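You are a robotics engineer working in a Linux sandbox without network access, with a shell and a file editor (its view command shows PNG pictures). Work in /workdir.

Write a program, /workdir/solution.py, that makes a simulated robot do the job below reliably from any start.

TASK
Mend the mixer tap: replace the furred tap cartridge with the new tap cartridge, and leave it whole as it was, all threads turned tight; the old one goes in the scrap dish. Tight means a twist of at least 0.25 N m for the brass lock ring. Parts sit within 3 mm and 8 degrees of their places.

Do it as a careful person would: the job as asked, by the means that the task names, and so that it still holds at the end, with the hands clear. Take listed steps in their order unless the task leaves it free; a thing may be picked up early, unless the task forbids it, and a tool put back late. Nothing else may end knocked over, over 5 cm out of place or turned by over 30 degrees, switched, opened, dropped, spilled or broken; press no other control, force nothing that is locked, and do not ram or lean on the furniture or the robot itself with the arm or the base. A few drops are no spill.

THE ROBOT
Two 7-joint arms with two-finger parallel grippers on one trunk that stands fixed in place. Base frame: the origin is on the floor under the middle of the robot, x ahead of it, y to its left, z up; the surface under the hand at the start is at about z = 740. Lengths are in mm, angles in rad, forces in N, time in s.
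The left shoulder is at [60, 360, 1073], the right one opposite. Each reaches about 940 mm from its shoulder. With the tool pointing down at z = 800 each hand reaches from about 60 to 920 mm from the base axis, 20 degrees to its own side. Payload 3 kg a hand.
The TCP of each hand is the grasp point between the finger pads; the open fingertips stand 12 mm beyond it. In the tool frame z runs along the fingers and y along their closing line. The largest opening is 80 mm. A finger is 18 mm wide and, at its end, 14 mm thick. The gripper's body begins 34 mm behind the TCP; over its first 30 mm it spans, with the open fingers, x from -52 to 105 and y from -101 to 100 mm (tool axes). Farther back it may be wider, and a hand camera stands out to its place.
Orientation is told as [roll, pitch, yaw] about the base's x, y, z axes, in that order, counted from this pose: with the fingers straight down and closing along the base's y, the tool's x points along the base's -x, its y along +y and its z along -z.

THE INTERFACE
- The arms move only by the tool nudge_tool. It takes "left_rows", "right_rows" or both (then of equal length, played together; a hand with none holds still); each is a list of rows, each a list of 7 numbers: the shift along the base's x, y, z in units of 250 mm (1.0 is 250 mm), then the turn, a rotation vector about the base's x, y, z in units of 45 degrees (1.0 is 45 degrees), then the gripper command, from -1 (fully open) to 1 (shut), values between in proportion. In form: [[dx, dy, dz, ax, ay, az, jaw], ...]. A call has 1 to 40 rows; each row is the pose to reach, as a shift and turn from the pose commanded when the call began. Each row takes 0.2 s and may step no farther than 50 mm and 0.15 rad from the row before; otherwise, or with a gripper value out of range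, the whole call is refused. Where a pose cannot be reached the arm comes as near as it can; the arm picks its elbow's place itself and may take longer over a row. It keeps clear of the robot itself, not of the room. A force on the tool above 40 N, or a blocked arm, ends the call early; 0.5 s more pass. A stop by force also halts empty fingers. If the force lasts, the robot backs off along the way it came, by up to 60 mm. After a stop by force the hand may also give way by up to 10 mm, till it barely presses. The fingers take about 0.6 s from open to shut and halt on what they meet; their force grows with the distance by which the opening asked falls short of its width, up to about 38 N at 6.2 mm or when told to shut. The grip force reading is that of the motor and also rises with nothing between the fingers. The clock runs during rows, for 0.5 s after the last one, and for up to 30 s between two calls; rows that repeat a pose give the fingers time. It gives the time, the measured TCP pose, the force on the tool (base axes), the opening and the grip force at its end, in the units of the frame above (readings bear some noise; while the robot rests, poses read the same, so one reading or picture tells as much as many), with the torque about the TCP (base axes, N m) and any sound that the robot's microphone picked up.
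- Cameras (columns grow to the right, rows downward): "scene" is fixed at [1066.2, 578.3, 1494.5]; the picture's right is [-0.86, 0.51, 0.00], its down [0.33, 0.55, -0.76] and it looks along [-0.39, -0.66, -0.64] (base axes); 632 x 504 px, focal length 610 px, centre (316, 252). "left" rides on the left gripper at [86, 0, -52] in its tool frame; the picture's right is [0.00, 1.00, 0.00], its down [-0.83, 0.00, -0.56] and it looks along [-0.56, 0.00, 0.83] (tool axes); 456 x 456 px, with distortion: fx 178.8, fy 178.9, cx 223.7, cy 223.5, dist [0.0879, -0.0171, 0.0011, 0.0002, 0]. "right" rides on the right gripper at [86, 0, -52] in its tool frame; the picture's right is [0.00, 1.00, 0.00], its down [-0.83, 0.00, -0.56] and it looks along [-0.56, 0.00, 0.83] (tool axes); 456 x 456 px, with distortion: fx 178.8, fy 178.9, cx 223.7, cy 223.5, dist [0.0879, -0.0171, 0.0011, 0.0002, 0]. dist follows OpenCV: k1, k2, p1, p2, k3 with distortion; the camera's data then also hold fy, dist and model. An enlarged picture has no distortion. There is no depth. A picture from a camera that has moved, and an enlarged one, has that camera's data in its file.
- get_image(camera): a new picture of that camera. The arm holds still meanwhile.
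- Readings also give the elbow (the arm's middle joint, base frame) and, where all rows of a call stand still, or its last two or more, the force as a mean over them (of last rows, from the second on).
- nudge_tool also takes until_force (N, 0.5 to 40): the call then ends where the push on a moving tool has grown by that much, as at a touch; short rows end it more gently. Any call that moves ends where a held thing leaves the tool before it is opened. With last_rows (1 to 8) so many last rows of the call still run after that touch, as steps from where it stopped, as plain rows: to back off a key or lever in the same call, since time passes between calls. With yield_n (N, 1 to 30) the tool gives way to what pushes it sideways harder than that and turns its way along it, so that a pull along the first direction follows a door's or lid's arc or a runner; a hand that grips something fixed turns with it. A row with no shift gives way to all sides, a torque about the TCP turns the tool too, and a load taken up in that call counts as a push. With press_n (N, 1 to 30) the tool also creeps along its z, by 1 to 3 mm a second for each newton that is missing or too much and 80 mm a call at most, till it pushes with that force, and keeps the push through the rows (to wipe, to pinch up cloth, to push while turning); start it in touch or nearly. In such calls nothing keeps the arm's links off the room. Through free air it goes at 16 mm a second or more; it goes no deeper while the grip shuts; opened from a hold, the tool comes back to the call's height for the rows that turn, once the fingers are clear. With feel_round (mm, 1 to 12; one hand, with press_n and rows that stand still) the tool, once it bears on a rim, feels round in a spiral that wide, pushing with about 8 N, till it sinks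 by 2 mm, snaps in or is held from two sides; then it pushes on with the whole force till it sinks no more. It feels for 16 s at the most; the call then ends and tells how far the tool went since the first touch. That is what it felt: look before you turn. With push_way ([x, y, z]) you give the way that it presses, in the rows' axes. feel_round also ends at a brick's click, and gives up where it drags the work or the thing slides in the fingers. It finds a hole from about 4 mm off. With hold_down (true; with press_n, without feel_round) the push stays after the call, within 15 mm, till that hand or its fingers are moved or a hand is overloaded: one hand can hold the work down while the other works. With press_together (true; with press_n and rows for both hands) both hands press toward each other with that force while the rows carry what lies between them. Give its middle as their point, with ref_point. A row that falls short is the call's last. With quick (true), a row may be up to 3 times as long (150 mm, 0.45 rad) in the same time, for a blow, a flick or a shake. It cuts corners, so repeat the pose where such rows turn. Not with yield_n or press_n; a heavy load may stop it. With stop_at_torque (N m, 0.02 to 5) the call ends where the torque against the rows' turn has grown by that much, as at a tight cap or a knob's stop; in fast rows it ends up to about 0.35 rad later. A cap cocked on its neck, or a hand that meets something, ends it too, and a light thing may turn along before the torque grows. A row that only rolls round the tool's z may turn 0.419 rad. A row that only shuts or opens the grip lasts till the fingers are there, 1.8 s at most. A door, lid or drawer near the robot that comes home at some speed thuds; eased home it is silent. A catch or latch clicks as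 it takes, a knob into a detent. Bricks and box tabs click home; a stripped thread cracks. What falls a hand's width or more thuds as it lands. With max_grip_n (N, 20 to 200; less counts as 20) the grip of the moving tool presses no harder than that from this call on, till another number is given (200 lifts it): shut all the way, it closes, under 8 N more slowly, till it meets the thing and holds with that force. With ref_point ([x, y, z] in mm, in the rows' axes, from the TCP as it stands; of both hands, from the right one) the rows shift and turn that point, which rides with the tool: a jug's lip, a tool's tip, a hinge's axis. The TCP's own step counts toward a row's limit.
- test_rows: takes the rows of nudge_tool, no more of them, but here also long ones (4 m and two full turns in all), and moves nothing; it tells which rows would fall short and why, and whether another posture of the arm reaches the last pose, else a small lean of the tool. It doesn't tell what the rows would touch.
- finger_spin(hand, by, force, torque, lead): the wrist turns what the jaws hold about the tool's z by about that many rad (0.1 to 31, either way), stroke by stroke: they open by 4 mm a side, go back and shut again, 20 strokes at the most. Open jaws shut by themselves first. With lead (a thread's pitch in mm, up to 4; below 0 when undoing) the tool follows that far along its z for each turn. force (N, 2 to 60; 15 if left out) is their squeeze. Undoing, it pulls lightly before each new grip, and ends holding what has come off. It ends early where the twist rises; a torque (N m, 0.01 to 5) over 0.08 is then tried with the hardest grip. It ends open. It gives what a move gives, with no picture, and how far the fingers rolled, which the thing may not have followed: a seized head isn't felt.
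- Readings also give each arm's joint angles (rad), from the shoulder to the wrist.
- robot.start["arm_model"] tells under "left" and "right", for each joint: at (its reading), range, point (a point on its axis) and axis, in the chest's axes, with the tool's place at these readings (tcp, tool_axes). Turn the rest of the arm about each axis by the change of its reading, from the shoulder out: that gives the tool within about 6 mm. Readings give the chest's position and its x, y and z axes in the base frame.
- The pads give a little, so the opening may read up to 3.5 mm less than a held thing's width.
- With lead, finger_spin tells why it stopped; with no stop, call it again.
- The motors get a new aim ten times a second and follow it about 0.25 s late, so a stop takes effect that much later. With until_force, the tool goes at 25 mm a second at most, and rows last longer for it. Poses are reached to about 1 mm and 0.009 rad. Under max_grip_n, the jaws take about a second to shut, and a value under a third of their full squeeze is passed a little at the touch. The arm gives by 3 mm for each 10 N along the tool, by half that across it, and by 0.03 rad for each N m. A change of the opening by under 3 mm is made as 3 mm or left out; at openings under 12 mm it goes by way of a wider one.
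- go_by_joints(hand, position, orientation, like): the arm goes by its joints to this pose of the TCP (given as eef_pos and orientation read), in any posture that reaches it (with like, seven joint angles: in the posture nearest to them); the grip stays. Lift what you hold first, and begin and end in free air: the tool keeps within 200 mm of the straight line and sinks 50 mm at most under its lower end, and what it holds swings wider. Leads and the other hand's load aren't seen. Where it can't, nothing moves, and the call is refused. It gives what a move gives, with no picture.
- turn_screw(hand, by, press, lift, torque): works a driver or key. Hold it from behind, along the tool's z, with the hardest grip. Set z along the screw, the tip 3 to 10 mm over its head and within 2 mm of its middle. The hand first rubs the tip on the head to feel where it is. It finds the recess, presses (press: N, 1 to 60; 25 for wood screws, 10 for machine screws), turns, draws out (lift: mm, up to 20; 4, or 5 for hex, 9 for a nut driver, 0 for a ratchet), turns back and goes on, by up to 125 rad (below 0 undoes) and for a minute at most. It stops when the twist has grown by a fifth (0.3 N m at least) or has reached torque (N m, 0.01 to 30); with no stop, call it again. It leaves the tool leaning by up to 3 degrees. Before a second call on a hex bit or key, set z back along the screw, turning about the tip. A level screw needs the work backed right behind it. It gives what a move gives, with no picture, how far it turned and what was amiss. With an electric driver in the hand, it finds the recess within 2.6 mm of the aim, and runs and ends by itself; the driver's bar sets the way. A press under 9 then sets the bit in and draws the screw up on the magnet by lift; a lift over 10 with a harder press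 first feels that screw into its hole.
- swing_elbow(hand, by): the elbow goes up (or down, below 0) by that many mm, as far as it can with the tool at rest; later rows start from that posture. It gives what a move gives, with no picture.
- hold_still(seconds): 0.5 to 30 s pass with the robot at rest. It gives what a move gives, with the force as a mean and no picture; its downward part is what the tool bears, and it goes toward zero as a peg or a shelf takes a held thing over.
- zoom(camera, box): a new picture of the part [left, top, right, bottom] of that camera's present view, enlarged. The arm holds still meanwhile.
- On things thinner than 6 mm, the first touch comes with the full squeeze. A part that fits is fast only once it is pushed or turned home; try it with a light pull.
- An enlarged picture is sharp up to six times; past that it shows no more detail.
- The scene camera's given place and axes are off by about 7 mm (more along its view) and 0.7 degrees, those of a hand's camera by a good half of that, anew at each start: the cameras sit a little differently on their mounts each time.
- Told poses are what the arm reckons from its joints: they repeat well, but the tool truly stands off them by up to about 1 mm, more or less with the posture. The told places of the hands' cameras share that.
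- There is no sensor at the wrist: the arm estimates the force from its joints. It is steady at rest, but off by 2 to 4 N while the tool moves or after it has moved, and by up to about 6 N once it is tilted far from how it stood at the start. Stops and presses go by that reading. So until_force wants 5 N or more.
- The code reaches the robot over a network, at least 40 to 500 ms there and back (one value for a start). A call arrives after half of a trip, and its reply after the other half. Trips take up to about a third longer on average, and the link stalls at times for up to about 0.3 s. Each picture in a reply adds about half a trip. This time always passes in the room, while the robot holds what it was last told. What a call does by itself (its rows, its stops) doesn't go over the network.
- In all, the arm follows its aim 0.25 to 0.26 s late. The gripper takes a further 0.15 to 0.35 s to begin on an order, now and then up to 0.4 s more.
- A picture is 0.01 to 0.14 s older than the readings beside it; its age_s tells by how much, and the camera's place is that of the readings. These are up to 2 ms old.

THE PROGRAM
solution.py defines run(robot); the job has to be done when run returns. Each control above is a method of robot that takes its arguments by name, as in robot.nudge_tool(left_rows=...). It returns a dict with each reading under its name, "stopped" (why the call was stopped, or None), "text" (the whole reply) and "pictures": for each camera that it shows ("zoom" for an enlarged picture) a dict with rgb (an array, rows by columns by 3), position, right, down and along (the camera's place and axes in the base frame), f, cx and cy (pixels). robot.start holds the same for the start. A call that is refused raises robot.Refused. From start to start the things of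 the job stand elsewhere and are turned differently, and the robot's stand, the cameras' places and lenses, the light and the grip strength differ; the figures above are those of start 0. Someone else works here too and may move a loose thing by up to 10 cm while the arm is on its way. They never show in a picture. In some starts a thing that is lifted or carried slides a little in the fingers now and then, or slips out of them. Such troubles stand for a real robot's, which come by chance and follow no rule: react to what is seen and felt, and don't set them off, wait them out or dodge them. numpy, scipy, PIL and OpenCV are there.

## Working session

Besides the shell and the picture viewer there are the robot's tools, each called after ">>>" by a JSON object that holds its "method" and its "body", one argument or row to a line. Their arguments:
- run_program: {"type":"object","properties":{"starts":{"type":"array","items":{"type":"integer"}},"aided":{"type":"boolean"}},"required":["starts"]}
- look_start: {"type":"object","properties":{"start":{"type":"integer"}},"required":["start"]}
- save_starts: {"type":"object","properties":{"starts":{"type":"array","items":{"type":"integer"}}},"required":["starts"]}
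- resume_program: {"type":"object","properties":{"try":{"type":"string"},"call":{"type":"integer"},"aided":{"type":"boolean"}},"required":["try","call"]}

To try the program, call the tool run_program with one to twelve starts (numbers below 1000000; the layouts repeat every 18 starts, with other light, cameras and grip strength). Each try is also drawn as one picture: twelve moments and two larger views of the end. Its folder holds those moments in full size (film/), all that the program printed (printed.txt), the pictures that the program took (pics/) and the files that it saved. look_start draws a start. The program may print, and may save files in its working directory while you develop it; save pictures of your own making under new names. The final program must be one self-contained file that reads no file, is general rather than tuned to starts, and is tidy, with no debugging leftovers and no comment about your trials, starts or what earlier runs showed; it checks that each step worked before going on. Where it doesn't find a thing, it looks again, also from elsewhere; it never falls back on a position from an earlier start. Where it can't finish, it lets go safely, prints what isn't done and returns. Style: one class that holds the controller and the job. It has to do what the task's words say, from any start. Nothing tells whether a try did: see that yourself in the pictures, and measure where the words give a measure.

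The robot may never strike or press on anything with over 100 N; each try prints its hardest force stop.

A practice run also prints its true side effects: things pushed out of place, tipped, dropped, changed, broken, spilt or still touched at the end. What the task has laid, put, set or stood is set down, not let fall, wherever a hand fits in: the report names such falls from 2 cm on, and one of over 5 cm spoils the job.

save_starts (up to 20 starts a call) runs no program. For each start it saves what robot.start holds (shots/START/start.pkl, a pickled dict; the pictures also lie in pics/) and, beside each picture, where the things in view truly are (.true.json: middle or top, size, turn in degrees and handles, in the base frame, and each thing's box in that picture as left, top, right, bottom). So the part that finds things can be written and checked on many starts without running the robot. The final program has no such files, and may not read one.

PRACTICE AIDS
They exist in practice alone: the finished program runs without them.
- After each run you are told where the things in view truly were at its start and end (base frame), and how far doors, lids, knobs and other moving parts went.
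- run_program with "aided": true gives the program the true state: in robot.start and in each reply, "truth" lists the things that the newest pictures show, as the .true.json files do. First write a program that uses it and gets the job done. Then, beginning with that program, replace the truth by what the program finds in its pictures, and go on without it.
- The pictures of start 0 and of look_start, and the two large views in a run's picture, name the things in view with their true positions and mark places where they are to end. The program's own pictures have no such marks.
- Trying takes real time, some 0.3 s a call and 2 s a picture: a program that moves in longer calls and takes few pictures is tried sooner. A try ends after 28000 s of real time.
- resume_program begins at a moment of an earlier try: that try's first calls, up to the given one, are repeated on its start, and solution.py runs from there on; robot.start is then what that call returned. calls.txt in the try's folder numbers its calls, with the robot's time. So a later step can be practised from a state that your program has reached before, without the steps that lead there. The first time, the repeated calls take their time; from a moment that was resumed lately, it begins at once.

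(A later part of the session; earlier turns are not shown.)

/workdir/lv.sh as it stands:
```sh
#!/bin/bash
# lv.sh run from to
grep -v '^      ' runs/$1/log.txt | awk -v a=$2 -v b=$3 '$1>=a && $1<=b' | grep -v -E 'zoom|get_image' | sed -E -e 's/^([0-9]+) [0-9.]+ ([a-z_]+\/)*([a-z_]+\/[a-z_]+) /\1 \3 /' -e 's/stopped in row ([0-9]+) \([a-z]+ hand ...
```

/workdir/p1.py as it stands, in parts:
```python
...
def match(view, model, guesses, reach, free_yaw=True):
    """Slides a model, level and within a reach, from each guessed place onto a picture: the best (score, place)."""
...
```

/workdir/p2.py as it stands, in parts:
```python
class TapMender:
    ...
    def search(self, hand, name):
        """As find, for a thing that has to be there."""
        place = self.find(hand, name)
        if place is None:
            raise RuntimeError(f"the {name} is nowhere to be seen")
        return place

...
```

```bash
cd /workdir && cat > tr.py <<'EOF'
import re,ast,sys
run,key,a,b=sys.argv[1],sys.argv[2],int(sys.argv[3]),int(sys.argv[4])
call=0;last=None
for l in open(f'runs/{run}/log.txt'):
    m=re.match(r'(\d+) ',l)
    if m: call=int(m[1])
    if not a<=call<=b: continue
    if l.startswith('       [('):
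        for x in ast.literal_eval(l.strip()):
            if x[0].startswith(key) and x!=last: print(call,x);last=x
    elif re.search(r'shove [lr] ',l) or '40 N' in l: print(re.sub(r' [a-z_/]+/([a-z_]+ [lr] )',r' \1',l.strip())[:210])
EOF
python3 tr.py 041_start520 furred 140 520; ./lv.sh 041_start511 138 170 190 | head -40;python3 tr.py 041_start511 furred 130 170
```

```text
152 ('furred ', [664.0, 146.0, 818.0], 90.0, 0)
161 248.6 shove l 32 [128.0, 0.0, 0.0] 0.0 {'until_force': 14.0} -> [745.6, 152.8, 814.2] [-0.002, -0.449, -1.562] F [-0.4, -0.2, 0.9] Tz 0.32 w 0.0 g 26.4 el 1226.0
168 ('furred ', [772.0, 143.0, 765.0], 90.0, 90)
178 280.1 shove l 12 [45.0, 0.0, 0.0] 0.0 {'press_n': 8.0, 'push_way': [0, 0, -1]} -> [817.0, 143.0, 772.2] [-0.002, -0.448, -1.569] F [0.2, 0.0, 1.1] Tz 0.17 w 0.0 g 26.7 el 1119.0
185 ('furred ', [771.0, 143.0, 764.0], 74.0, 90)
212 348.7 shove l 12 [45.0, 0.0, 0.0] 0.0 {'press_n': 8.0, 'push_way': [0, 0, -1]} -> [828.3, 143.5, 767.3] [-0.002, -0.45, -1.572] F [-3.6, 0.3, 3.1] Tz 0.13 w 9.4 g 0.1 el 1094.0 ['stops so far: 1, the hardes
213 350.9 rise l 8 [0.0, 0.0, 197.7] 0.0  -> [828.5, 144.0, 963.5] [-0.002, -0.45, -1.57] F [-0.3, -0.1, -1.2] Tz -0.09 w 0.0 g 0.0 el 1198.1 ['stops so far: 1, the hardest at 40 N']
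214 352.1 jaws l 1 [0.0, 0.0, 0.0] 0.0  -> [828.2, 144.0, 964.8] [0.0, -0.45, -1.57] F [0.0, -0.4, -1.8] Tz -0.13 w 40.0 g 0.0 el 1198.1 ['stops so far: 1, the hardest at 40 N']
215 353.6 move l 4 [-30.9, 9.2, 115.0] 0.0  -> [797.2, 153.0, 1079.6] [0.014, -0.005, -1.571] F [0.7, -0.6, -1.0] Tz -0.11 w 40.0 g 0.1 el 1229.9 ['stops so far: 1, the hardest at 40 N']
216 356.8 move l 12 [-183.9, -32.3, 0.0] 1.57  -> [613.5, 120.5, 1079.5] [-0.002, -0.004, -0.004] F [0.2, 0.3, 0.3] Tz 0.17 w 40.0 g 0.0 el 1371.0 ['stops so far: 1, the hardest at 40 N']
217 ('furred ', [771.0, 146.0, 764.0], 53.0, 90)
220 364.8 move l 6 [0.0, 210.0, 0.0] 0.0  -> [613.7, 330.3, 1079.5] [-0.004, -0.002, 0.002] F [-0.6, -0.1, 0.8] Tz -0.06 w 40.0 g 0.0 el 1388.1 ['stops so far: 1, the hardest at 40 N']
224 373.5 move l 6 [-153.4, 137.5, 30.0] 0.0  -> [461.3, 467.9, 1110.5] [-0.002, -0.002, 0.004] F [-1.7, -1.4, 0.4] Tz 0.0 w 40.0 g 0.1 el 1378.0 ['stops so far: 1, the hardest at 40 N']
230 387.2 move r 14 [154.3, 528.2, -30.0] 0.0  -> [615.4, 59.9, 1078.8] [-0.004, 0.002, -0.005] F [-0.9, -0.3, 1.2] Tz -0.03 w 55.7 g 0.2 el 1305.0 ['stops so far: 1, the hardest at 40 N']
234 394.2 move r 6 [0.0, -210.0, 0.0] 0.0  -> [614.8, -150.1, 1079.5] [0.001, 0.0, -0.004] F [-0.6, 0.5, 0.1] Tz 0.01 w 55.7 g 0.1 el 1375.1 ['stops so far: 1, the hardest at 40 N']
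236 396.8 move r 9 [-154.3, -318.2, 30.0] 0.0  -> [460.3, -467.6, 1109.6] [0.001, -0.002, -0.004] F [0.9, -0.2, 0.4] Tz -0.1 w 55.7 g 0.0 el 1392.8 ['stops so far: 1, the hardest at 40 N']
240 408.2 move l 17 [335.8, -215.1, -30.9] -2.36  -> [797.1, 253.0, 1080.3] [-0.002, 0.003, -2.354] F [0.2, -1.3, 0.8] Tz 0.21 w 0.0 g 26.8 el 1264.0 ['stops so far: 1, the hardest at 40 N']
241 409.7 move l 3 [0.0, 0.0, -115.0] -0.0  -> [797.0, 253.3, 964.4] [-0.002, 0.003, -2.351] F [-0.4, -1.0, -0.7] Tz 0.17 w 0.0 g 26.0 el 1253.0 ['stops so far: 1, the hardest at 40 N']
242 411.1 move l 4 [-63.7, -63.7, -20.0] -0.0  -> [733.2, 189.0, 945.1] [0.0, -0.448, -2.351] F [-0.7, -1.0, 0.6] Tz 0.29 w 0.0 g 26.3 el 1245.0 ['stops so far: 1, the hardest at 40 N']
243 412.3 move l 3 [0.0, 0.0, -110.0] -0.0  -> [733.7, 189.5, 835.0] [0.0, -0.45, -2.353] F [-1.4, -0.1, 1.1] Tz 0.11 w 0.0 g 26.4 el 1201.0 ['stops so far: 1, the hardest at 40 N']
244 416.3 lower l 17 [-0.0, -0.0, -50.0] 0.0 {'until_force': 6.0} -> [733.1, 189.3, 784.6] [0.0, -0.45, -2.351] F [0.6, -1.1, 0.2] Tz 0.06 w 0.0 g 26.7 el 1174.0 ['stops so far: 1, the hardest at 40 N']
245 418.7 shove l 9 [23.3, -23.3, 0.0] 0.0 {'until_force': 14.0} -> [756.5, 165.9, 784.8] [-0.002, -0.449, -2.351] F [-0.3, 1.0, -0.1] Tz 0.1 w 0.0 g 26.0 el 1135.8 ['stops so far: 1, the hardest at 40 N']
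246 420.9 rise l 8 [0.0, 0.0, 180.2] 0.0  -> [756.9, 166.1, 964.8] [0.0, -0.449, -2.351] F [-0.1, 0.7, -0.4] Tz 0.12 w 0.0 g 26.9 el 1212.1 ['stops so far: 1, the hardest at 40 N']
247 422.2 jaws l 1 [0.0, 0.0, 0.0] 0.0  -> [756.8, 165.9, 965.0] [0.0, -0.449, -2.351] F [-0.4, 0.3, -0.1] Tz 0.05 w 40.0 g 0.1 el 1212.1 ['stops so far: 1, the hardest at 40 N']
248 424.4 move l 4 [-0.3, 0.3, 114.8] 0.01  -> [756.7, 166.2, 1078.8] [0.002, -0.002, -2.348] F [-1.7, 0.7, 1.3] Tz 0.01 w 40.0 g 0.1 el 1291.9 ['stops so far: 1, the hardest at 40 N']
249 428.5 move l 17 [-143.3, -45.5, 0.0] 2.35  -> [613.2, 120.8, 1079.2] [0.0, -0.002, 0.0] F [-0.8, -1.4, 1.1] Tz 0.04 w 40.0 g 0.1 el 1372.0 ['stops so far: 1, the hardest at 40 N']
250 ('furred ', [783.0, 130.0, 764.0], 45.0, 90)
253 436.9 move l 6 [0.0, 210.0, 0.0] 0.0  -> [613.5, 330.9, 1079.8] [-0.002, -0.002, -0.003] F [-0.9, -0.6, 1.0] Tz 0.12 w 40.0 g 0.1 el 1388.1 ['stops so far: 1, the hardest at 40 N']
256 442.6 move l 6 [-153.4, 137.5, 30.0] 0.0  -> [460.0, 468.2, 1109.8] [0.0, 0.004, 0.003] F [1.1, -0.9, 1.1] Tz 0.0 w 40.0 g 0.1 el 1388.1 ['stops so far: 1, the hardest at 40 N']
261 454.5 move r 14 [154.3, 528.2, -30.0] 0.0  -> [615.6, 59.8, 1078.6] [-0.005, 0.002, -0.005] F [0.8, -0.8, -0.4] Tz 0.0 w 55.7 g 0.1 el 1302.2 ['stops so far: 1, the hardest at 40 N']
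264 458.6 move r 6 [0.0, -210.0, 0.0] 0.0  -> [614.8, -149.3, 1079.1] [0.002, -0.002, -0.004] F [0.3, 0.2, -0.2] Tz 0.04 w 55.7 g 0.1 el 1373.1 ['stops so far: 1, the hardest at 40 N']
267 464.5 move r 9 [-154.3, -318.2, 30.0] 0.0  -> [460.4, -467.6, 1109.1] [0.002, -0.002, -0.004] F [0.4, -1.4, -0.4] Tz -0.01 w 55.7 g 0.1 el 1391.1 ['stops so far: 1, the hardest at 40 N']
271 475.2 move l 12 [324.7, -235.9, -30.0] -1.57  -> [785.0, 231.8, 1078.9] [-0.002, 0.005, -1.569] F [0.4, -1.5, -0.2] Tz -0.02 w 0.0 g 26.2 el 1273.9 ['stops so far: 1, the hardest at 40 N']
272 476.4 move l 3 [0.0, 0.0, -115.0] 0.0  -> [784.8, 231.5, 965.6] [0.002, 0.005, -1.567] F [0.0, -0.6, -0.1] Tz 0.17 w 0.0 g 26.4 el 1260.1 ['stops so far: 1, the hardest at 40 N']
273 477.9 move l 4 [0.0, -90.1, -20.0] 0.0  -> [784.3, 142.2, 945.2] [0.004, -0.448, -1.569] F [0.0, -0.1, 0.7] Tz -0.04 w 0.0 g 26.4 el 1249.9 ['stops so far: 1, the hardest at 40 N']
274 479.2 move l 3 [0.0, 0.0, -118.0] 0.0  -> [785.1, 141.6, 826.9] [0.0, -0.449, -1.571] F [0.1, 0.0, -1.3] Tz 0.02 w 0.0 g 27.1 el 1196.0 ['stops so far: 1, the hardest at 40 N']
275 482.7 lower l 17 [-0.0, -0.0, -50.0] 0.0 {'until_force': 6.0} -> [785.0, 142.2, 792.0] [0.0, -0.449, -1.569] F [0.0, -1.1, 0.3] Tz -0.01 w 0.0 g 26.6 el 1174.8 ['stops so far: 1, the hardest at 40 N', "stop
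276 483.8 lower l 5 [-0.0, -0.0, -15.0] 0.0 {'until_force': 6.0} -> [784.9, 142.5, 791.9] [0.0, -0.449, -1.569] F [-0.7, -0.6, -0.1] Tz 0.04 w 0.0 g 26.8 el 1174.8 ['stops so far: 1, the hardest at 40 N', "stop
277 485.8 shove l 7 [25.0, 0.0, 0.0] 0.0 {'press_n': 8.0, 'push_way': [0, 0, -1]} -> [809.7, 141.7, 781.7] [-0.002, -0.449, -1.569] F [-1.2, -1.0, 0.9] Tz 0.18 w 0.0 g 26.4 el 1136.9 ['stops so far: 1, the hard
278 488.1 rise l 8 [0.0, 0.0, 183.3] 0.0  -> [809.4, 142.1, 965.6] [0.0, -0.449, -1.569] F [0.1, -0.1, -0.4] Tz 0.16 w 0.0 g 26.5 el 1227.1 ['stops so far: 1, the hardest at 40 N']
279 489.6 jaws l 1 [0.0, 0.0, 0.0] 0.0  -> [809.6, 142.0, 965.5] [0.0, -0.449, -1.569] F [0.2, 0.0, -0.9] Tz 0.17 w 40.0 g 0.1 el 1225.9 ['stops so far: 1, the hardest at 40 N']
280 492.7 move l 12 [-135.0, -51.4, -0.6] 1.54  -> [675.0, 90.3, 964.8] [0.0, 0.002, -0.002] F [-0.4, 0.4, -0.9] Tz 0.0 w 43.0 g 0.1 el 1308.1 ['stops so far: 1, the hardest at 40 N']
281 ('furred ', [786.0, 128.0, 764.0], 45.0, 90)
284 496.1 move l 2 [-1.0, 0.7, -50.0] -0.0  -> [673.9, 90.7, 914.8] [-0.002, 0.0, -0.002] F [0.5, -1.5, -0.2] Tz -0.02 w 43.0 g 0.0 el 1293.1 ['stops so far: 1, the hardest at 40 N']
285 498.3 lower l 8 [-0.0, -0.0, -22.0] 0.0 {'until_force': 6.0} -> [673.7, 91.5, 892.4] [-0.002, 0.0, -0.002] F [-0.9, -2.6, 0.7] Tz 0.0 w 43.0 g 0.1 el 1285.0 ['stops so far: 1, the hardest at 40 N']
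286 499.7 jaws l 1 [0.0, 0.0, 0.0] 0.0  -> [673.7, 91.5, 892.5] [-0.002, 0.0, -0.002] F [-0.6, -2.2, 0.7] Tz 0.01 w 0.0 g 26.4 el 1285.0 ['stops so far: 1, the hardest at 40 N']
287 501.1 jaws l 1 [0.0, 0.0, 0.0] 0.0  -> [673.7, 91.5, 892.5] [-0.002, 0.0, -0.002] F [-0.8, -2.2, 0.6] Tz -0.02 w 40.0 g 0.2 el 1285.0 ['stops so far: 1, the hardest at 40 N']
288 502.3 rise l 3 [0.0, 0.0, 72.5] 0.0  -> [673.3, 91.2, 965.3] [0.0, 0.0, -0.002] F [0.0, -1.8, -1.1] Tz -0.06 w 40.0 g 0.1 el 1311.0 ['stops so far: 1, the hardest at 40 N']
289 503.1 rise r 1 [0.0, 0.0, 0.0] 0.0  -> [460.8, -467.7, 1109.3] [-0.002, 0.0, -0.005] F [-0.7, -0.6, -0.7] Tz 0.05 w 55.7 g 0.2 el 1391.1 ['stops so far: 1, the hardest at 40 N']
290 504.3 move l 3 [0.1, -0.2, 114.5] 0.0  -> [673.8, 91.2, 1079.2] [-0.002, 0.0, -0.002] F [1.3, -0.9, -0.5] Tz 0.15 w 40.0 g 0.0 el 1331.8 ['stops so far: 1, the hardest at 40 N']
291 505.4 move l 2 [-59.9, 29.2, 0.0] 0.0  -> [613.6, 120.3, 1079.6] [-0.002, 0.0, -0.002] F [-0.5, -0.8, -0.5] Tz 0.08 w 40.0 g 0.1 el 1369.8 ['stops so far: 1, the hardest at 40 N']
294 510.7 move l 6 [0.0, 210.0, 0.0] 0.0  -> [613.6, 329.8, 1079.5] [-0.004, 0.0, -0.004] F [-0.4, -2.1, -0.6] Tz 0.17 w 40.0 g 0.1 el 1388.2 ['stops so far: 1, the hardest at 40 N']
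297 514.9 rise l 1 [0.0, 0.0, 0.0] 0.0  -> [613.6, 330.0, 1079.5] [-0.002, 0.0, -0.002] F [-0.3, -1.7, -0.3] Tz 0.15 w 40.0 g 0.0 el 1388.2 ['stops so far: 1, the hardest at 40 N']
298 515.7 rise r 1 [0.0, 0.0, 0.0] 0.0  -> [460.3, -467.9, 1109.7] [-0.002, 0.0, -0.005] F [-0.1, -1.0, 0.2] Tz -0.01 w 55.7 g 0.1 el 1391.1 ['stops so far: 1, the hardest at 40 N']
299 522.0 move l 12 [170.9, -97.6, 0.0] -1.57  -> [784.6, 232.3, 1079.1] [0.002, 0.002, -1.574] F [0.1, -0.7, 0.7] Tz 0.05 w 0.0 g 26.0 el 1272.1 ['stops so far: 1, the hardest at 40 N']
300 523.4 move l 3 [0.0, 0.0, -115.0] 0.0  -> [784.9, 233.0, 964.0] [-0.002, 0.002, -1.571] F [0.4, 0.5, -1.0] Tz -0.13 w 0.0 g 26.8 el 1255.9 ['stops so far: 1, the hardest at 40 N']
301 525.6 move l 4 [0.0, -90.1, -20.0] 0.0  -> [784.5, 141.9, 943.5] [0.002, -0.452, -1.573] F [0.3, -0.9, -0.1] Tz 0.16 w 0.0 g 26.4 el 1246.9 ['stops so far: 1, the hardest at 40 N']
302 526.8 move l 3 [0.0, 0.0, -118.0] 0.0  -> [784.7, 142.6, 826.3] [0.002, -0.452, -1.574] F [-1.3, 0.9, -0.1] Tz 0.09 w 0.0 g 26.1 el 1193.9 ['stops so far: 1, the hardest at 40 N']
303 530.1 lower l 17 [-0.0, -0.0, -50.0] 0.0 {'until_force': 6.0} -> [784.5, 142.9, 791.9] [0.0, -0.45, -1.573] F [-1.7, -1.5, 1.3] Tz 0.07 w 0.0 g 26.5 el 1174.1 ['stops so far: 1, the hardest at 40 N', "stopp
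304 531.2 lower l 5 [-0.0, -0.0, -14.9] 0.0 {'until_force': 6.0} -> [784.4, 143.1, 791.9] [0.0, -0.45, -1.573] F [-1.0, 0.1, 0.5] Tz 0.06 w 0.0 g 26.7 el 1174.1 ['stops so far: 1, the hardest at 40 N', "stopped
305 534.2 shove l 12 [41.6, 17.2, 0.0] 0.0 {'press_n': 8.0, 'push_way': [0, 0, -1]} -> [826.0, 159.5, 776.6] [0.002, -0.45, -1.573] F [-1.9, -0.8, 0.4] Tz 0.1 w 0.0 g 26.3 el 1109.8 ['stops so far: 1, the harde
306 536.4 rise l 8 [0.0, 0.0, 188.4] 0.0  -> [826.0, 159.8, 965.2] [0.002, -0.45, -1.573] F [-0.6, -0.3, 0.8] Tz 0.1 w 0.0 g 25.6 el 1205.9 ['stops so far: 1, the hardest at 40 N']
307 538.4 jaws l 1 [0.0, 0.0, 0.0] 0.0  -> [825.9, 159.8, 966.1] [0.002, -0.45, -1.573] F [0.3, -0.1, 0.5] Tz 0.1 w 40.0 g 0.1 el 1205.9 ['stops so far: 1, the hardest at 40 N']
308 539.2 rise l 1 [0.0, 0.0, 0.0] 0.0  -> [825.8, 159.8, 966.0] [0.002, -0.45, -1.573] F [0.2, -0.1, 0.5] Tz 0.09 w 40.0 g 0.1 el 1205.9 ['stops so far: 1, the hardest at 40 N']
309 540.0 rise r 1 [0.0, 0.0, 0.0] 0.0  -> [460.6, -467.9, 1109.8] [-0.002, 0.0, -0.005] F [0.4, -0.1, -0.2] Tz -0.03 w 55.7 g 0.0 el 1391.1 ['stops so far: 1, the hardest at 40 N']
310 541.4 move l 4 [-25.2, 6.5, 114.8] 0.0  -> [801.5, 166.2, 1080.4] [0.007, -0.005, -1.571] F [0.5, -1.3, -0.5] Tz -0.03 w 40.0 g 0.1 el 1223.1 ['stops so far: 1, the hardest at 40 N']
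311 544.4 move l 12 [-187.3, -45.9, 0.0] 1.57  -> [613.6, 120.4, 1080.2] [-0.002, -0.003, 0.007] F [0.1, -0.6, 0.9] Tz 0.16 w 40.0 g 0.1 el 1371.0 ['stops so far: 1, the hardest at 40 N']
312 ('furred ', [796.0, 131.0, 764.0], 124.0, 106)
314 549.4 move l 6 [0.0, 210.0, 0.0] -0.0  -> [613.3, 330.0, 1080.8] [-0.005, -0.003, 0.002] F [-0.6, -2.2, 0.6] Tz 0.06 w 40.0 g 0.0 el 1388.0 ['stops so far: 1, the hardest at 40 N']
318 558.6 move l 6 [-153.4, 137.5, 30.0] 0.0  -> [461.4, 467.8, 1110.9] [-0.004, -0.003, 0.002] F [0.8, -1.4, -0.1] Tz -0.05 w 40.0 g 0.0 el 1367.9 ['stops so far: 1, the hardest at 40 N']
324 572.7 move r 14 [154.3, 528.2, -30.0] 0.0  -> [614.5, 60.8, 1078.9] [-0.004, 0.0, -0.005] F [0.4, -0.5, 0.3] Tz 0.12 w 55.7 g 0.0 el 1300.1 ['stops so far: 1, the hardest at 40 N']
327 577.5 move r 6 [0.0, -210.0, 0.0] 0.0  -> [614.7, -148.3, 1079.6] [-0.002, 0.0, -0.005] F [-0.2, -0.8, 0.4] Tz 0.04 w 55.7 g 0.0 el 1372.9 ['stops so far: 1, the hardest at 40 N']
328 579.3 move r 1 [-0.3, -1.6, 0.4] 0.0  -> [614.7, -150.7, 1079.3] [-0.002, 0.0, -0.005] F [0.0, -0.3, 0.3] Tz -0.01 w 55.7 g 0.1 el 1373.2 ['stops so far: 1, the hardest at 40 N']
331 584.8 move r 9 [-154.3, -318.2, 30.0] 0.0  -> [459.5, -470.0, 1110.3] [0.002, -0.002, -0.003] F [0.2, -1.1, 0.5] Tz 0.07 w 55.7 g 0.0 el 1389.1 ['stops so far: 1, the hardest at 40 N']
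332 585.6 move r 1 [0.6, 1.9, -0.3] 0.0  -> [460.6, -467.6, 1109.3] [0.0, 0.0, 0.004] F [-1.0, -1.5, 0.1] Tz 0.01 w 55.7 g 0.0 el 1389.0 ['stops so far: 1, the hardest at 40 N']
337 601.2 move l 15 [352.2, -240.4, -31.1] -1.96  -> [813.5, 227.6, 1080.1] [0.009, 0.0, -1.964] F [0.2, -0.4, 1.4] Tz 0.04 w 0.0 g 26.5 el 1230.0 ['stops so far: 1, the hardest at 40 N']
338 602.6 move l 3 [8.6, -1.5, -115.0] 0.0  -> [821.9, 225.9, 964.1] [0.005, -0.002, -1.962] F [-0.3, -1.1, -0.5] Tz 0.0 w 0.0 g 26.5 el 1214.1 ['stops so far: 1, the hardest at 40 N']
339 604.0 move l 4 [-34.5, -83.2, -20.0] -0.0  -> [787.3, 143.0, 945.4] [0.002, -0.449, -1.964] F [-1.3, 0.3, 0.8] Tz 0.23 w 0.0 g 26.0 el 1204.2 ['stops so far: 1, the hardest at 40 N']
340 605.3 move l 3 [0.0, 0.0, -118.0] 0.0  -> [787.9, 143.2, 825.9] [0.0, -0.45, -1.962] F [-0.9, -0.4, 0.2] Tz -0.1 w 0.0 g 26.3 el 1152.1 ['stops so far: 1, the hardest at 40 N']
341 608.3 lower l 17 [-0.0, -0.0, -50.0] 0.0 {'until_force': 6.0} -> [787.8, 143.2, 800.7] [0.0, -0.448, -1.962] F [-0.7, 0.1, 2.0] Tz 0.12 w 0.0 g 26.1 el 1137.1 ['stops so far: 1, the hardest at 40 N', "stopp
342 609.5 lower l 8 [-0.0, -0.0, -23.7] 0.0 {'until_force': 6.0} -> [788.2, 143.7, 800.5] [0.0, -0.448, -1.962] F [-2.2, 0.9, 2.9] Tz 0.17 w 0.0 g 26.6 el 1137.1 ['stops so far: 1, the hardest at 40 N', "stoppe
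343 612.5 shove l 12 [17.2, 41.6, 0.0] 0.0 {'press_n': 8.0, 'push_way': [0, 0, -1]} -> [804.9, 184.5, 786.0] [0.002, -0.45, -1.962] F [-1.2, -0.4, -0.4] Tz 0.24 w 0.0 g 26.3 el 1108.1 ['stops so far: 1, the har
344 614.8 rise l 8 [0.0, 0.0, 179.0] 0.0  -> [804.3, 184.5, 965.4] [0.002, -0.448, -1.964] F [-0.9, -1.0, 0.0] Tz 0.09 w 0.0 g 26.6 el 1189.1 ['stops so far: 1, the hardest at 40 N']
345 616.0 jaws l 1 [0.0, 0.0, 0.0] 0.0  -> [804.4, 184.6, 965.3] [0.002, -0.448, -1.964] F [-0.7, -0.9, -0.2] Tz 0.07 w 40.0 g 0.0 el 1189.1 ['stops so far: 1, the hardest at 40 N']
346 618.2 move l 4 [-0.2, 0.2, 114.6] 0.0  -> [805.4, 185.9, 1078.5] [0.01, 0.001, -1.958] F [-0.6, -2.0, 0.8] Tz 0.04 w 40.0 g 0.0 el 1229.1 ['stops so far: 1, the hardest at 40 N']
347 622.5 move l 15 [-190.6, -64.3, 0.0] 1.96  -> [614.6, 120.3, 1079.5] [0.002, -0.002, 0.004] F [0.5, -0.2, 0.3] Tz -0.09 w 40.0 g 0.0 el 1370.9 ['stops so far: 1, the hardest at 40 N']
< truncated lines 87-152 >
...ps so far: 1, the hardest at
444 809.0 rise l 9 [0.0, 0.0, 200.6] 0.0  -> [820.8, 201.3, 960.6] [0.002, -0.003, 1.571] F [-0.4, -1.5, -0.6] Tz -0.03 w 0.0 g 26.4 el 1206.1 ['stops so far: 1, the hardest at 40 N']
445 810.3 jaws l 1 [0.0, 0.0, 0.0] 0.0  -> [820.8, 201.3, 961.1] [0.0, -0.003, 1.571] F [-0.6, -1.8, 0.3] Tz 0.02 w 40.0 g 0.1 el 1206.1 ['stops so far: 1, the hardest at 40 N']
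446 811.1 rise l 1 [0.0, 0.0, 3.9] 0.0  -> [820.8, 201.2, 965.2] [0.0, -0.003, 1.571] F [-0.1, -1.8, 0.3] Tz -0.05 w 40.0 g 0.0 el 1206.9 ['stops so far: 1, the hardest at 40 N']
447 811.9 rise r 1 [0.0, 0.0, 0.0] 0.0  -> [460.2, -467.4, 1109.6] [0.004, -0.003, 0.0] F [-0.2, 0.9, 0.7] Tz 0.15 w 55.7 g 0.0 el 1388.0 ['stops so far: 1, the hardest at 40 N']
448 813.1 move l 3 [-11.9, 2.4, 115.5] -0.0  -> [808.7, 203.7, 1080.5] [-0.009, 0.007, 1.571] F [0.2, -1.6, -0.7] Tz 0.03 w 40.0 g 0.0 el 1230.0 ['stops so far: 1, the hardest at 40 N']
449 816.1 move l 12 [-195.4, -83.3, 0.0] -1.57  -> [612.9, 120.8, 1080.2] [-0.002, -0.004, -0.003] F [-1.0, -2.2, 0.0] Tz 0.09 w 40.0 g 0.0 el 1372.0 ['stops so far: 1, the hardest at 40 N']
450 ('furred ', [824.0, 141.0, 765.0], -117.0, 90)
452 822.1 move l 6 [0.0, 210.0, 0.0] 0.0  -> [613.8, 329.0, 1080.4] [-0.002, -0.003, 0.0] F [-0.1, -1.0, -0.3] Tz 0.03 w 40.0 g 0.0 el 1387.9 ['stops so far: 1, the hardest at 40 N']
456 831.4 move l 6 [-153.4, 137.5, 30.0] 0.0  -> [460.5, 467.5, 1110.4] [-0.003, 0.001, -0.002] F [-0.4, -1.5, -0.8] Tz 0.13 w 40.0 g 0.1 el 1394.0 ['stops so far: 1, the hardest at 40 N']
461 842.9 move r 14 [154.5, 527.8, -29.3] -0.0  -> [614.8, 60.7, 1080.7] [-0.004, 0.0, -0.002] F [-0.3, -1.0, -0.1] Tz 0.07 w 55.7 g 0.0 el 1317.2 ['stops so far: 1, the hardest at 40 N']
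463 844.9 move r 6 [0.0, -210.0, 0.0] 0.0  -> [614.7, -149.2, 1080.4] [0.004, -0.002, -0.002] F [0.0, 0.0, 0.1] Tz -0.01 w 55.7 g 0.0 el 1375.9 ['stops so far: 1, the hardest at 40 N']
465 848.2 move r 9 [-154.3, -318.2, 30.0] 0.0  -> [461.3, -466.9, 1110.0] [0.0, 0.0, -0.002] F [-0.1, 0.3, -0.4] Tz 0.04 w 55.7 g 0.0 el 1390.1 ['stops so far: 1, the hardest at 40 N']
468 851.1 rise l 1 [0.0, 0.0, 0.0] 0.0  -> [460.7, 467.6, 1110.3] [-0.003, 0.001, -0.002] F [0.0, -2.0, -0.5] Tz 0.18 w 40.0 g 0.1 el 1394.0 ['stops so far: 1, the hardest at 40 N']
469 852.7 rise r 1 [0.0, 0.0, 0.0] 0.0  -> [460.4, -468.0, 1109.8] [0.0, 0.0, -0.002] F [-0.1, 0.6, -0.4] Tz 0.03 w 55.7 g 0.0 el 1390.0 ['stops so far: 1, the hardest at 40 N']
470 857.6 move l 12 [338.6, -308.3, -30.0] 1.57  -> [799.2, 159.3, 1080.5] [-0.014, 0.003, 1.574] F [-2.7, 0.0, 0.7] Tz -0.17 w 0.0 g 26.7 el 1228.9 ['stops so far: 1, the hardest at 40 N']
471 859.5 move l 3 [18.7, -5.1, -115.0] -0.0  -> [817.1, 154.0, 965.4] [-0.006, 0.004, 1.571] F [-0.4, -1.4, -0.3] Tz -0.05 w 0.0 g 26.7 el 1194.1 ['stops so far: 1, the hardest at 40 N']
472 860.6 move l 1 [0.0, 0.0, -20.0] 0.0  -> [817.2, 154.1, 945.3] [-0.006, 0.004, 1.571] F [-0.7, -0.9, -0.3] Tz 0.06 w 0.0 g 26.9 el 1190.7 ['stops so far: 1, the hardest at 40 N']
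473 861.9 move l 3 [0.0, 0.0, -118.0] -0.0  -> [817.2, 154.1, 827.8] [-0.006, 0.005, 1.571] F [0.5, -1.6, -0.4] Tz 0.08 w 0.0 g 26.8 el 1145.0 ['stops so far: 1, the hardest at 40 N']
474 865.6 lower l 17 [-0.0, -0.0, -50.0] 0.0 {'until_force': 6.0} -> [817.3, 154.2, 789.4] [-0.004, 0.004, 1.571] F [0.2, -1.4, 1.0] Tz 0.04 w 0.0 g 27.1 el 1120.9 ['stops so far: 1, the hardest at 40 N', "stop
475 866.8 lower l 5 [-0.0, -0.0, -12.4] 0.0 {'until_force': 6.0} -> [817.1, 154.3, 789.3] [-0.004, 0.004, 1.571] F [0.3, -0.3, 1.4] Tz 0.08 w 0.0 g 25.9 el 1120.9 ['stops so far: 1, the hardest at 40 N', "stopp
476 869.8 shove l 12 [0.0, 45.0, 0.0] 0.0 {'press_n': 8.0, 'push_way': [0, 0, -1]} -> [817.1, 199.1, 779.2] [-0.002, 0.0, 1.571] F [-0.7, -2.1, 0.1] Tz 0.05 w 0.0 g 26.9 el 1131.9 ['stops so far: 1, the hardest
477 872.0 rise l 8 [0.0, 0.0, 185.8] 0.0  -> [817.0, 199.1, 964.9] [-0.003, 0.0, 1.571] F [-0.2, -1.2, -0.6] Tz 0.13 w 0.0 g 26.5 el 1214.0 ['stops so far: 1, the hardest at 40 N']
478 873.2 jaws l 1 [0.0, 0.0, 0.0] 0.0  -> [817.0, 199.1, 965.3] [-0.003, 0.0, 1.571] F [-0.3, -1.8, -0.3] Tz 0.13 w 40.0 g 0.1 el 1213.1 ['stops so far: 1, the hardest at 40 N']
479 874.0 rise l 1 [0.0, 0.0, 0.0] 0.0  -> [817.0, 199.1, 965.2] [-0.003, 0.0, 1.571] F [-0.2, -1.8, -0.4] Tz 0.14 w 40.0 g 0.0 el 1213.1 ['stops so far: 1, the hardest at 40 N']
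480 874.8 rise r 1 [0.0, 0.0, 0.0] 0.0  -> [460.4, -467.9, 1109.9] [0.0, 0.0, -0.002] F [-1.0, 0.4, 0.3] Tz 0.06 w 55.7 g 0.0 el 1390.0 ['stops so far: 1, the hardest at 40 N']
481 876.0 move l 3 [-8.8, 1.9, 115.1] -0.0  -> [808.5, 201.0, 1080.7] [-0.007, 0.001, 1.571] F [-0.5, -2.2, -0.2] Tz 0.05 w 40.0 g 0.1 el 1228.9 ['stops so far: 1, the hardest at 40 N']
482 879.0 move l 12 [-194.7, -80.6, 0.0] -1.57  -> [613.6, 120.5, 1080.5] [0.001, 0.002, -0.002] F [1.2, -1.4, -1.3] Tz 0.08 w 40.0 g 0.1 el 1371.0 ['stops so far: 1, the hardest at 40 N']
483 ('furred ', [828.0, 172.0, 765.0], 113.0, 90)
485 886.8 move l 18 [187.9, 50.6, 0.0] -2.46  -> [802.1, 170.7, 1080.8] [0.009, 0.004, -2.459] F [-0.5, -1.8, 0.1] Tz 0.14 w 37.0 g 0.0 el 1220.0 ['stops so far: 1, the hardest at 40 N']
486 888.2 move l 3 [12.4, -3.1, -115.0] 0.0  -> [814.4, 168.2, 965.2] [0.002, 0.0, -2.461] F [0.2, -0.5, -0.9] Tz -0.03 w 37.0 g 0.0 el 1196.2 ['stops so far: 1, the hardest at 40 N']
487 889.6 move l 4 [0.0, 0.0, -141.1] -0.0  -> [814.1, 167.9, 824.8] [0.002, 0.0, -2.461] F [-0.7, 0.3, 0.2] Tz 0.01 w 37.0 g 0.0 el 1142.9 ['stops so far: 1, the hardest at 40 N']
489 893.3 move l 1 [1.1, -0.7, 0.0] 0.01  -> [814.7, 166.9, 824.2] [0.002, 0.0, -2.451] F [-0.5, -0.4, -0.3] Tz -0.06 w 37.0 g 0.2 el 1141.2 ['stops so far: 1, the hardest at 40 N']
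490 894.2 move l 1 [0.0, 0.0, -36.0] -0.0  -> [814.8, 167.4, 788.7] [0.002, 0.0, -2.452] F [-0.7, -0.9, -0.9] Tz 0.04 w 37.0 g 0.1 el 1120.1 ['stops so far: 1, the hardest at 40 N']
491 896.5 lower l 8 [-0.0, -0.0, -22.0] 0.0 {'until_force': 6.0} -> [815.4, 167.1, 766.8] [0.002, 0.0, -2.451] F [-1.1, -1.4, 0.9] Tz -0.03 w 37.0 g 0.0 el 1103.9 ['stops so far: 1, the hardest at 40 N']
492 897.6 jaws l 1 [0.0, 0.0, 0.0] 0.0  -> [815.5, 167.1, 766.9] [0.002, 0.0, -2.451] F [-1.1, -1.3, 1.2] Tz -0.03 w 23.9 g 34.2 el 1103.9 ['stops so far: 1, the hardest at 40 N']
493 898.8 rise l 3 [0.0, 0.0, 40.0] 0.0  -> [815.0, 167.6, 806.2] [0.002, 0.0, -2.452] F [-1.0, -1.9, -0.3] Tz -0.27 w 23.9 g 33.6 el 1129.0 ['stops so far: 1, the hardest at 40 N']
494 900.2 move l 4 [0.1, 0.4, 159.1] -0.0  -> [814.7, 167.5, 966.0] [0.002, 0.0, -2.452] F [-0.4, -1.2, -1.5] Tz 0.0 w 23.7 g 34.3 el 1194.1 ['stops so far: 1, the hardest at 40 N']
495 904.4 move l 18 [-174.4, 88.2, 0.0] 2.45  -> [640.6, 255.7, 965.6] [0.0, 0.0, -0.007] F [0.5, -1.6, 0.1] Tz -0.08 w 23.7 g 33.9 el 1359.0 ['stops so far: 1, the hardest at 40 N']
496 ('furred ', [628.0, 256.0, 962.0], -91.0, 90)
497 906.8 move l 4 [11.4, -3.7, -130.0] 0.0  -> [652.0, 251.6, 836.2] [0.0, -0.002, 0.0] F [-0.3, -0.9, -1.0] Tz -0.08 w 23.7 g 33.7 el 1307.7 ['stops so far: 1, the hardest at 40 N']
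498 910.2 lower l 14 [-0.0, -0.0, -41.0] 0.0 {'until_force': 6.0} -> [652.1, 252.0, 794.6] [0.0, 0.0, 0.0] F [-0.3, -1.5, -1.4] Tz 0.11 w 23.7 g 34.0 el 1286.9 ['stops so far: 1, the hardest at 40 N']
499 912.8 lower l 10 [-0.0, -0.0, -28.0] 0.0 {'until_force': 6.0} -> [652.4, 251.7, 772.1] [0.0, 0.002, 0.0] F [-0.1, 0.0, -0.6] Tz 0.15 w 23.7 g 34.0 el 1274.1 ['stops so far: 1, the hardest at 40 N', "stopped
500 914.0 lower l 3 [-0.0, -0.0, -6.1] 0.0 {'until_force': 6.0} -> [652.6, 251.7, 772.1] [0.0, 0.002, 0.0] F [-0.5, -0.2, -0.5] Tz 0.13 w 23.7 g 33.4 el 1274.1 ['stops so far: 1, the hardest at 40 N', "stopped 
501 915.1 jaws l 1 [0.0, 0.0, 0.0] 0.0  -> [652.6, 251.7, 772.1] [0.0, 0.0, 0.0] F [-0.2, -0.2, -1.0] Tz 0.15 w 39.6 g 0.0 el 1274.1 ['stops so far: 1, the hardest at 40 N']
502 916.3 rise l 3 [0.0, 0.0, 60.0] 0.0  -> [652.0, 251.9, 832.0] [0.0, 0.0, 0.002] F [-0.2, -1.5, 0.0] Tz 0.02 w 39.6 g 0.0 el 1306.0 ['stops so far: 1, the hardest at 40 N']
503 917.7 move l 4 [-12.9, 3.7, 132.9] 0.0  -> [639.3, 256.5, 964.8] [0.0, 0.002, 0.002] F [0.1, -2.4, 0.2] Tz -0.02 w 39.6 g 0.0 el 1360.0 ['stops so far: 1, the hardest at 40 N']
504 ('furred ', [640.0, 252.0, 769.0], -90.0, 90)
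506 923.2 move l 3 [0.2, 0.8, 115.0] 0.0  -> [639.2, 256.6, 1080.1] [0.0, 0.0, 0.0] F [-0.9, -1.4, -0.1] Tz 0.1 w 39.6 g 0.0 el 1376.9 ['stops so far: 1, the hardest at 40 N']
507 926.0 move l 7 [-179.2, 211.4, 30.0] -0.0  -> [461.3, 466.9, 1109.6] [0.0, 0.0, 0.0] F [-0.5, -1.6, -0.3] Tz -0.02 w 39.6 g 0.0 el 1394.1 ['stops so far: 1, the hardest at 40 N']
508 928.8 move r 11 [150.7, 289.8, -30.0] -1.53  -> [611.5, -177.7, 1079.8] [-0.002, -0.005, -1.538] F [-0.8, -0.1, 1.0] Tz -0.01 w 41.6 g 0.0 el 1379.9 ['stops so far: 1, the hardest at 40 N']
509 930.0 move r 3 [0.0, 0.0, -115.0] 0.0  -> [611.4, -177.6, 964.9] [0.002, -0.004, -1.534] F [-0.1, 0.5, 0.9] Tz 0.03 w 41.6 g 0.1 el 1363.0 ['stops so far: 1, the hardest at 40 N']
510 931.4 move r 4 [0.0, 0.0, -153.1] 0.0  -> [611.4, -177.5, 811.8] [0.002, -0.004, -1.534] F [-0.3, -0.4, -1.1] Tz -0.02 w 41.6 g 0.1 el 1307.8 ['stops so far: 1, the hardest at 40 N']
512 935.0 move r 1 [0.9, -1.7, 0.0] 0.02  -> [612.1, -179.6, 811.6] [0.002, -0.003, -1.516] F [-0.2, -0.4, -1.0] Tz -0.04 w 41.6 g 0.1 el 1307.9 ['stops so far: 1, the hardest at 40 N']
513 935.8 move r 1 [0.0, 0.0, -36.0] -0.0  -> [612.7, -179.6, 776.2] [0.002, -0.003, -1.516] F [0.1, -0.9, 0.0] Tz 0.05 w 41.6 g 0.1 el 1288.0 ['stops so far: 1, the hardest at 40 N']
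514 938.0 lower r 8 [-0.0, -0.0, -22.0] 0.0 {'until_force': 6.0} -> [612.3, -179.4, 754.0] [0.002, -0.003, -1.516] F [-0.2, -0.6, -0.1] Tz 0.19 w 41.6 g 0.2 el 1275.1 ['stops so far: 1, the hardest at 40 N']
515 939.7 jaws r 1 [0.0, 0.0, 0.0] 0.0  -> [612.2, -179.5, 753.9] [0.002, -0.003, -1.516] F [-0.2, -0.4, -0.3] Tz 0.19 w 28.5 g 34.1 el 1275.1 ['stops so far: 1, the hardest at 40 N']
516 940.9 rise r 3 [0.0, 0.0, 40.0] 0.0  -> [612.2, -180.0, 793.9] [0.002, -0.003, -1.516] F [0.3, -0.3, -0.1] Tz -0.05 w 28.5 g 33.9 el 1298.0 ['stops so far: 1, the hardest at 40 N']
517 942.5 move r 5 [0.6, 0.0, 171.1] -0.0  -> [612.6, -179.5, 965.4] [0.0, -0.003, -1.516] F [0.5, -0.2, -1.3] Tz 0.16 w 28.5 g 34.3 el 1362.9 ['stops so far: 1, the hardest at 40 N']
519 945.4 move r 1 [0, 0, 0] 0.0  -> [612.5, -179.8, 1080.2] [0.0, 0.0, -1.517] F [0.4, 0.0, 0.1] Tz -0.1 w 0.0 g 23.3 el 1380.1 ['stops so far: 1, the hardest at 40 N']
520 946.9 rise l 1 [0.0, 0.0, 0.0] 0.0  -> [460.5, 467.7, 1109.4] [0.0, 0.0, 0.0] F [-1.0, -1.0, -0.6] Tz 0.09 w 39.6 g 0.1 el 1394.1 ['stops so far: 1, the hardest at 40 N']
138 take_for_dish/lift_off l 2 [0.0,0.0,6.0] 0.0  -> [723.9,89.5,928.8] [0.0,-0.003,0.002] F [1.5,-1.0,-1.2] Tz 0.18 w 16.6 g 30.3 el 1270.9 
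139 go/move l 1 [-0.1,-0.2,36.0] 0.0  -> [723.1,89.5,964.6] [0.002,-0.003,0.002] F [1.1,-0.7,-0.7] Tz 0.09 w 16.6 g 29.6 el 1282.0 
140 go/move l 5 [-32.3,165.4,0.0] -0.0  -> [690.3,254.7,965.3] [0.0,-0.003,0.0] F [0.4,-0.6,-1.0] Tz 0.1 w 16.6 g 30.2 el 1336.0 
141 NOTE recognise dish 0.41 [689.1 255.  752. ] yaw 0.1 up 1.0 err [ 0.1 -0. ] 0.1
142 DROP (0.19239725325578752,16.8,'old cartridge')
143 go/move l 1 [0,0,0] 0.0  -> [688.9,254.3,867.5] [0.0,-0.003,0.002] F [2.1,-0.2,-1.1] Tz 0.08 w 0.0 g 23.2 el 1303.0 
144 let_go/jaws l 1 [0.0,0.0,0.0] 0.0  -> [688.9,254.3,867.5] [0.0,-0.003,0.0] F [2.1,-0.2,-1.2] Tz 0.08 w 40.0 g 0.0 el 1303.0 
145 regroup/rise l 4 [0.0,0.0,97.5] 0.0  -> [688.9,255.2,964.5] [0.002,-0.003,0.0] F [0.6,-0.7,-1.7] Tz 0.09 w 40.0 g 0.1 el 1335.9 
146 regroup/rise r 1 [0.0,0.0,0.0] 0.0  -> [460.2,-467.7,1110.0] [-0.002,0.0,0.002] F [1.5,0.1,0.2] Tz 0.1 w 79.9 g 0.0 el 1393.0 
147 go/move l 3 [0.1,0.8,115.0] -0.0  -> [689.0,255.7,1080.2] [-0.005,0.002,0.002] F [0.9,0.2,-0.2] Tz 0.17 w 40.0 g 0.0 el 1355.9 
148 go/move l 4 [-24.7,-135.3,0.0] -0.0  -> [664.2,120.2,1079.5] [-0.002,0.002,0.002] F [0.2,-0.4,0.3] Tz 0.1 w 40.0 g 0.1 el 1348.8 
150 NOTE recognise old cartridge 0.23 [691.4 254.2 756. ] yaw 0.6 up 1.0 err [-0.6 -0.8] 0.6
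151 go/move l 4 [24.8,135.1,0.0] -0.0  -> [689.3,255.5,1079.9] [-0.007,0.002,0.002] F [-0.3,-0.3,-1.1] Tz 0.11 w 40.0 g 0.1 el 1355.9 
152 go/move l 3 [0.0,0.0,-115.0] 0.0  -> [689.0,255.5,965.8] [-0.006,0.002,0.001] F [0.6,-0.2,0.7] Tz 0.04 w 40.0 g 0.1 el 1335.9 
153 NOTE recognise dish 0.39 [689.3 254.8 752. ] yaw 0.2 up 1.0 err [ 0.3 -0.2] 0.2
154 NOTE recognise old cartridge 0.21 [692.2 254.5 756. ] yaw 1.6 up 1.0 err [ 0.2 -0.5] 1.6
155 go/move l 3 [3.0,-0.4,-107.0] 0.03  -> [692.2,255.3,857.9] [-0.002,0.007,0.025] F [2.4,-1.1,-0.7] Tz -0.06 w 42.9 g 0.0 el 1296.9 
156 NOTE recognise old cartridge 0.21 [691.8 254.5 756. ] yaw -0.1 up 1.0 err [-0.2 -0.5] -0.1
157 go/move l 1 [-0.4,-0.0,0.0] -0.03  -> [692.1,255.2,858.2] [-0.002,0.007,-0.003] F [2.5,-1.0,-0.7] Tz 0.05 w 42.9 g 0.0 el 1297.0 
158 close_in/move l 1 [0.0,0.0,-36.0] 0.0  -> [691.8,254.9,822.5] [-0.002,0.005,-0.004] F [0.5,-1.2,-1.3] Tz 0.07 w 42.9 g 0.0 el 1280.1 
159 close_in/lower l 8 [-0.0,-0.0,-22.0] 0.0 {'until_force': 6.0} -> [692.5,255.0,799.8] [-0.002,0.007,-0.002] F [-0.2,-1.6,-0.4] Tz 0.15 w 42.9 g 0.0 el 1268.1 
160 grip/jaws l 1 [0.0,0.0,0.0] 0.0  -> [692.5,255.0,799.9] [-0.002,0.005,-0.003] F [-0.2,-1.5,-0.1] Tz 0.14 w 16.6 g 29.7 el 1268.1 
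161 pick_up/rise l 3 [0.0,0.0,40.0] 0.0  -> [691.8,255.1,840.2] [-0.002,0.005,-0.002] F [1.0,-2.1,0.0] Tz -0.03 w 16.6 g 30.1 el 1288.9 
162 go/move l 4 [-2.5,0.4,125.0] 0.0  -> [689.0,255.9,965.1] [-0.002,0.007,-0.003] F [-1.3,-0.9,-1.4] Tz 0.04 w 16.6 g 29.7 el 1336.1 
163 NOTE recognise dish 0.42 [688.9 254.9 752. ] yaw 0.2 up 1.0 err [-0.1 -0.1] 0.2
164 go/move l 4 [0.2,0.5,-130.0] 0.0  -> [689.3,255.8,835.1] [-0.002,0.004,-0.002] F [1.6,-1.8,0.0] Tz 0.03 w 16.6 g 29.6 el 1288.1 
165 set_down/lower l 14 [-0.0,-0.0,-41.0] 0.0 {'until_force': 6.0} -> [690.0,256.3,799.8] [-0.002,0.007,-0.003] F [0.7,-0.5,-0.4] Tz 0.03 w 16.6 g 30.0 el 1269.0 ["STOP14 touch
166 let_go/jaws l 1 [0.0,0.0,0.0] 0.0  -> [690.0,256.3,799.8] [-0.002,0.007,-0.003] F [0.6,-0.5,-0.4] Tz 0.03 w 40.0 g 0.1 el 1269.0 
167 set_down/rise l 3 [0.0,0.0,60.0] 0.0  -> [689.4,256.3,860.0] [-0.002,0.002,-0.002] F [-1.0,-0.1,-1.0] Tz 0.31 w 40.0 g 0.2 el 1299.9 
168 go/move l 3 [-0.6,-0.5,105.2] 0.0  -> [689.3,255.5,965.5] [-0.002,0.002,-0.002] F [1.7,-0.1,0.1] Tz 0.03 w 40.0 g 0.1 el 1336.0 
169 NOTE recognise dish 0.39 [689.  254.8 752. ] yaw 0.1 up 1.0 err [-0.  -0.2] 0.1
170 NOTE recognise old cartridge 0.21 [689.4 255.7 756. ] yaw -0.7 up 1.0 err [ 0.4 -0.3] -0.7
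131 ('furred ', [724.0, 90.0, 880.0], 90.0, 0)
141 ('furred ', [691.0, 255.0, 953.0], 90.0, 0)
149 ('furred ', [692.0, 255.0, 787.0], 90.0, 0)
163 ('furred ', [688.0, 256.0, 952.0], 90.0, 1)
169 ('furred ', [689.0, 256.0, 787.0], 90.0, 0)
```

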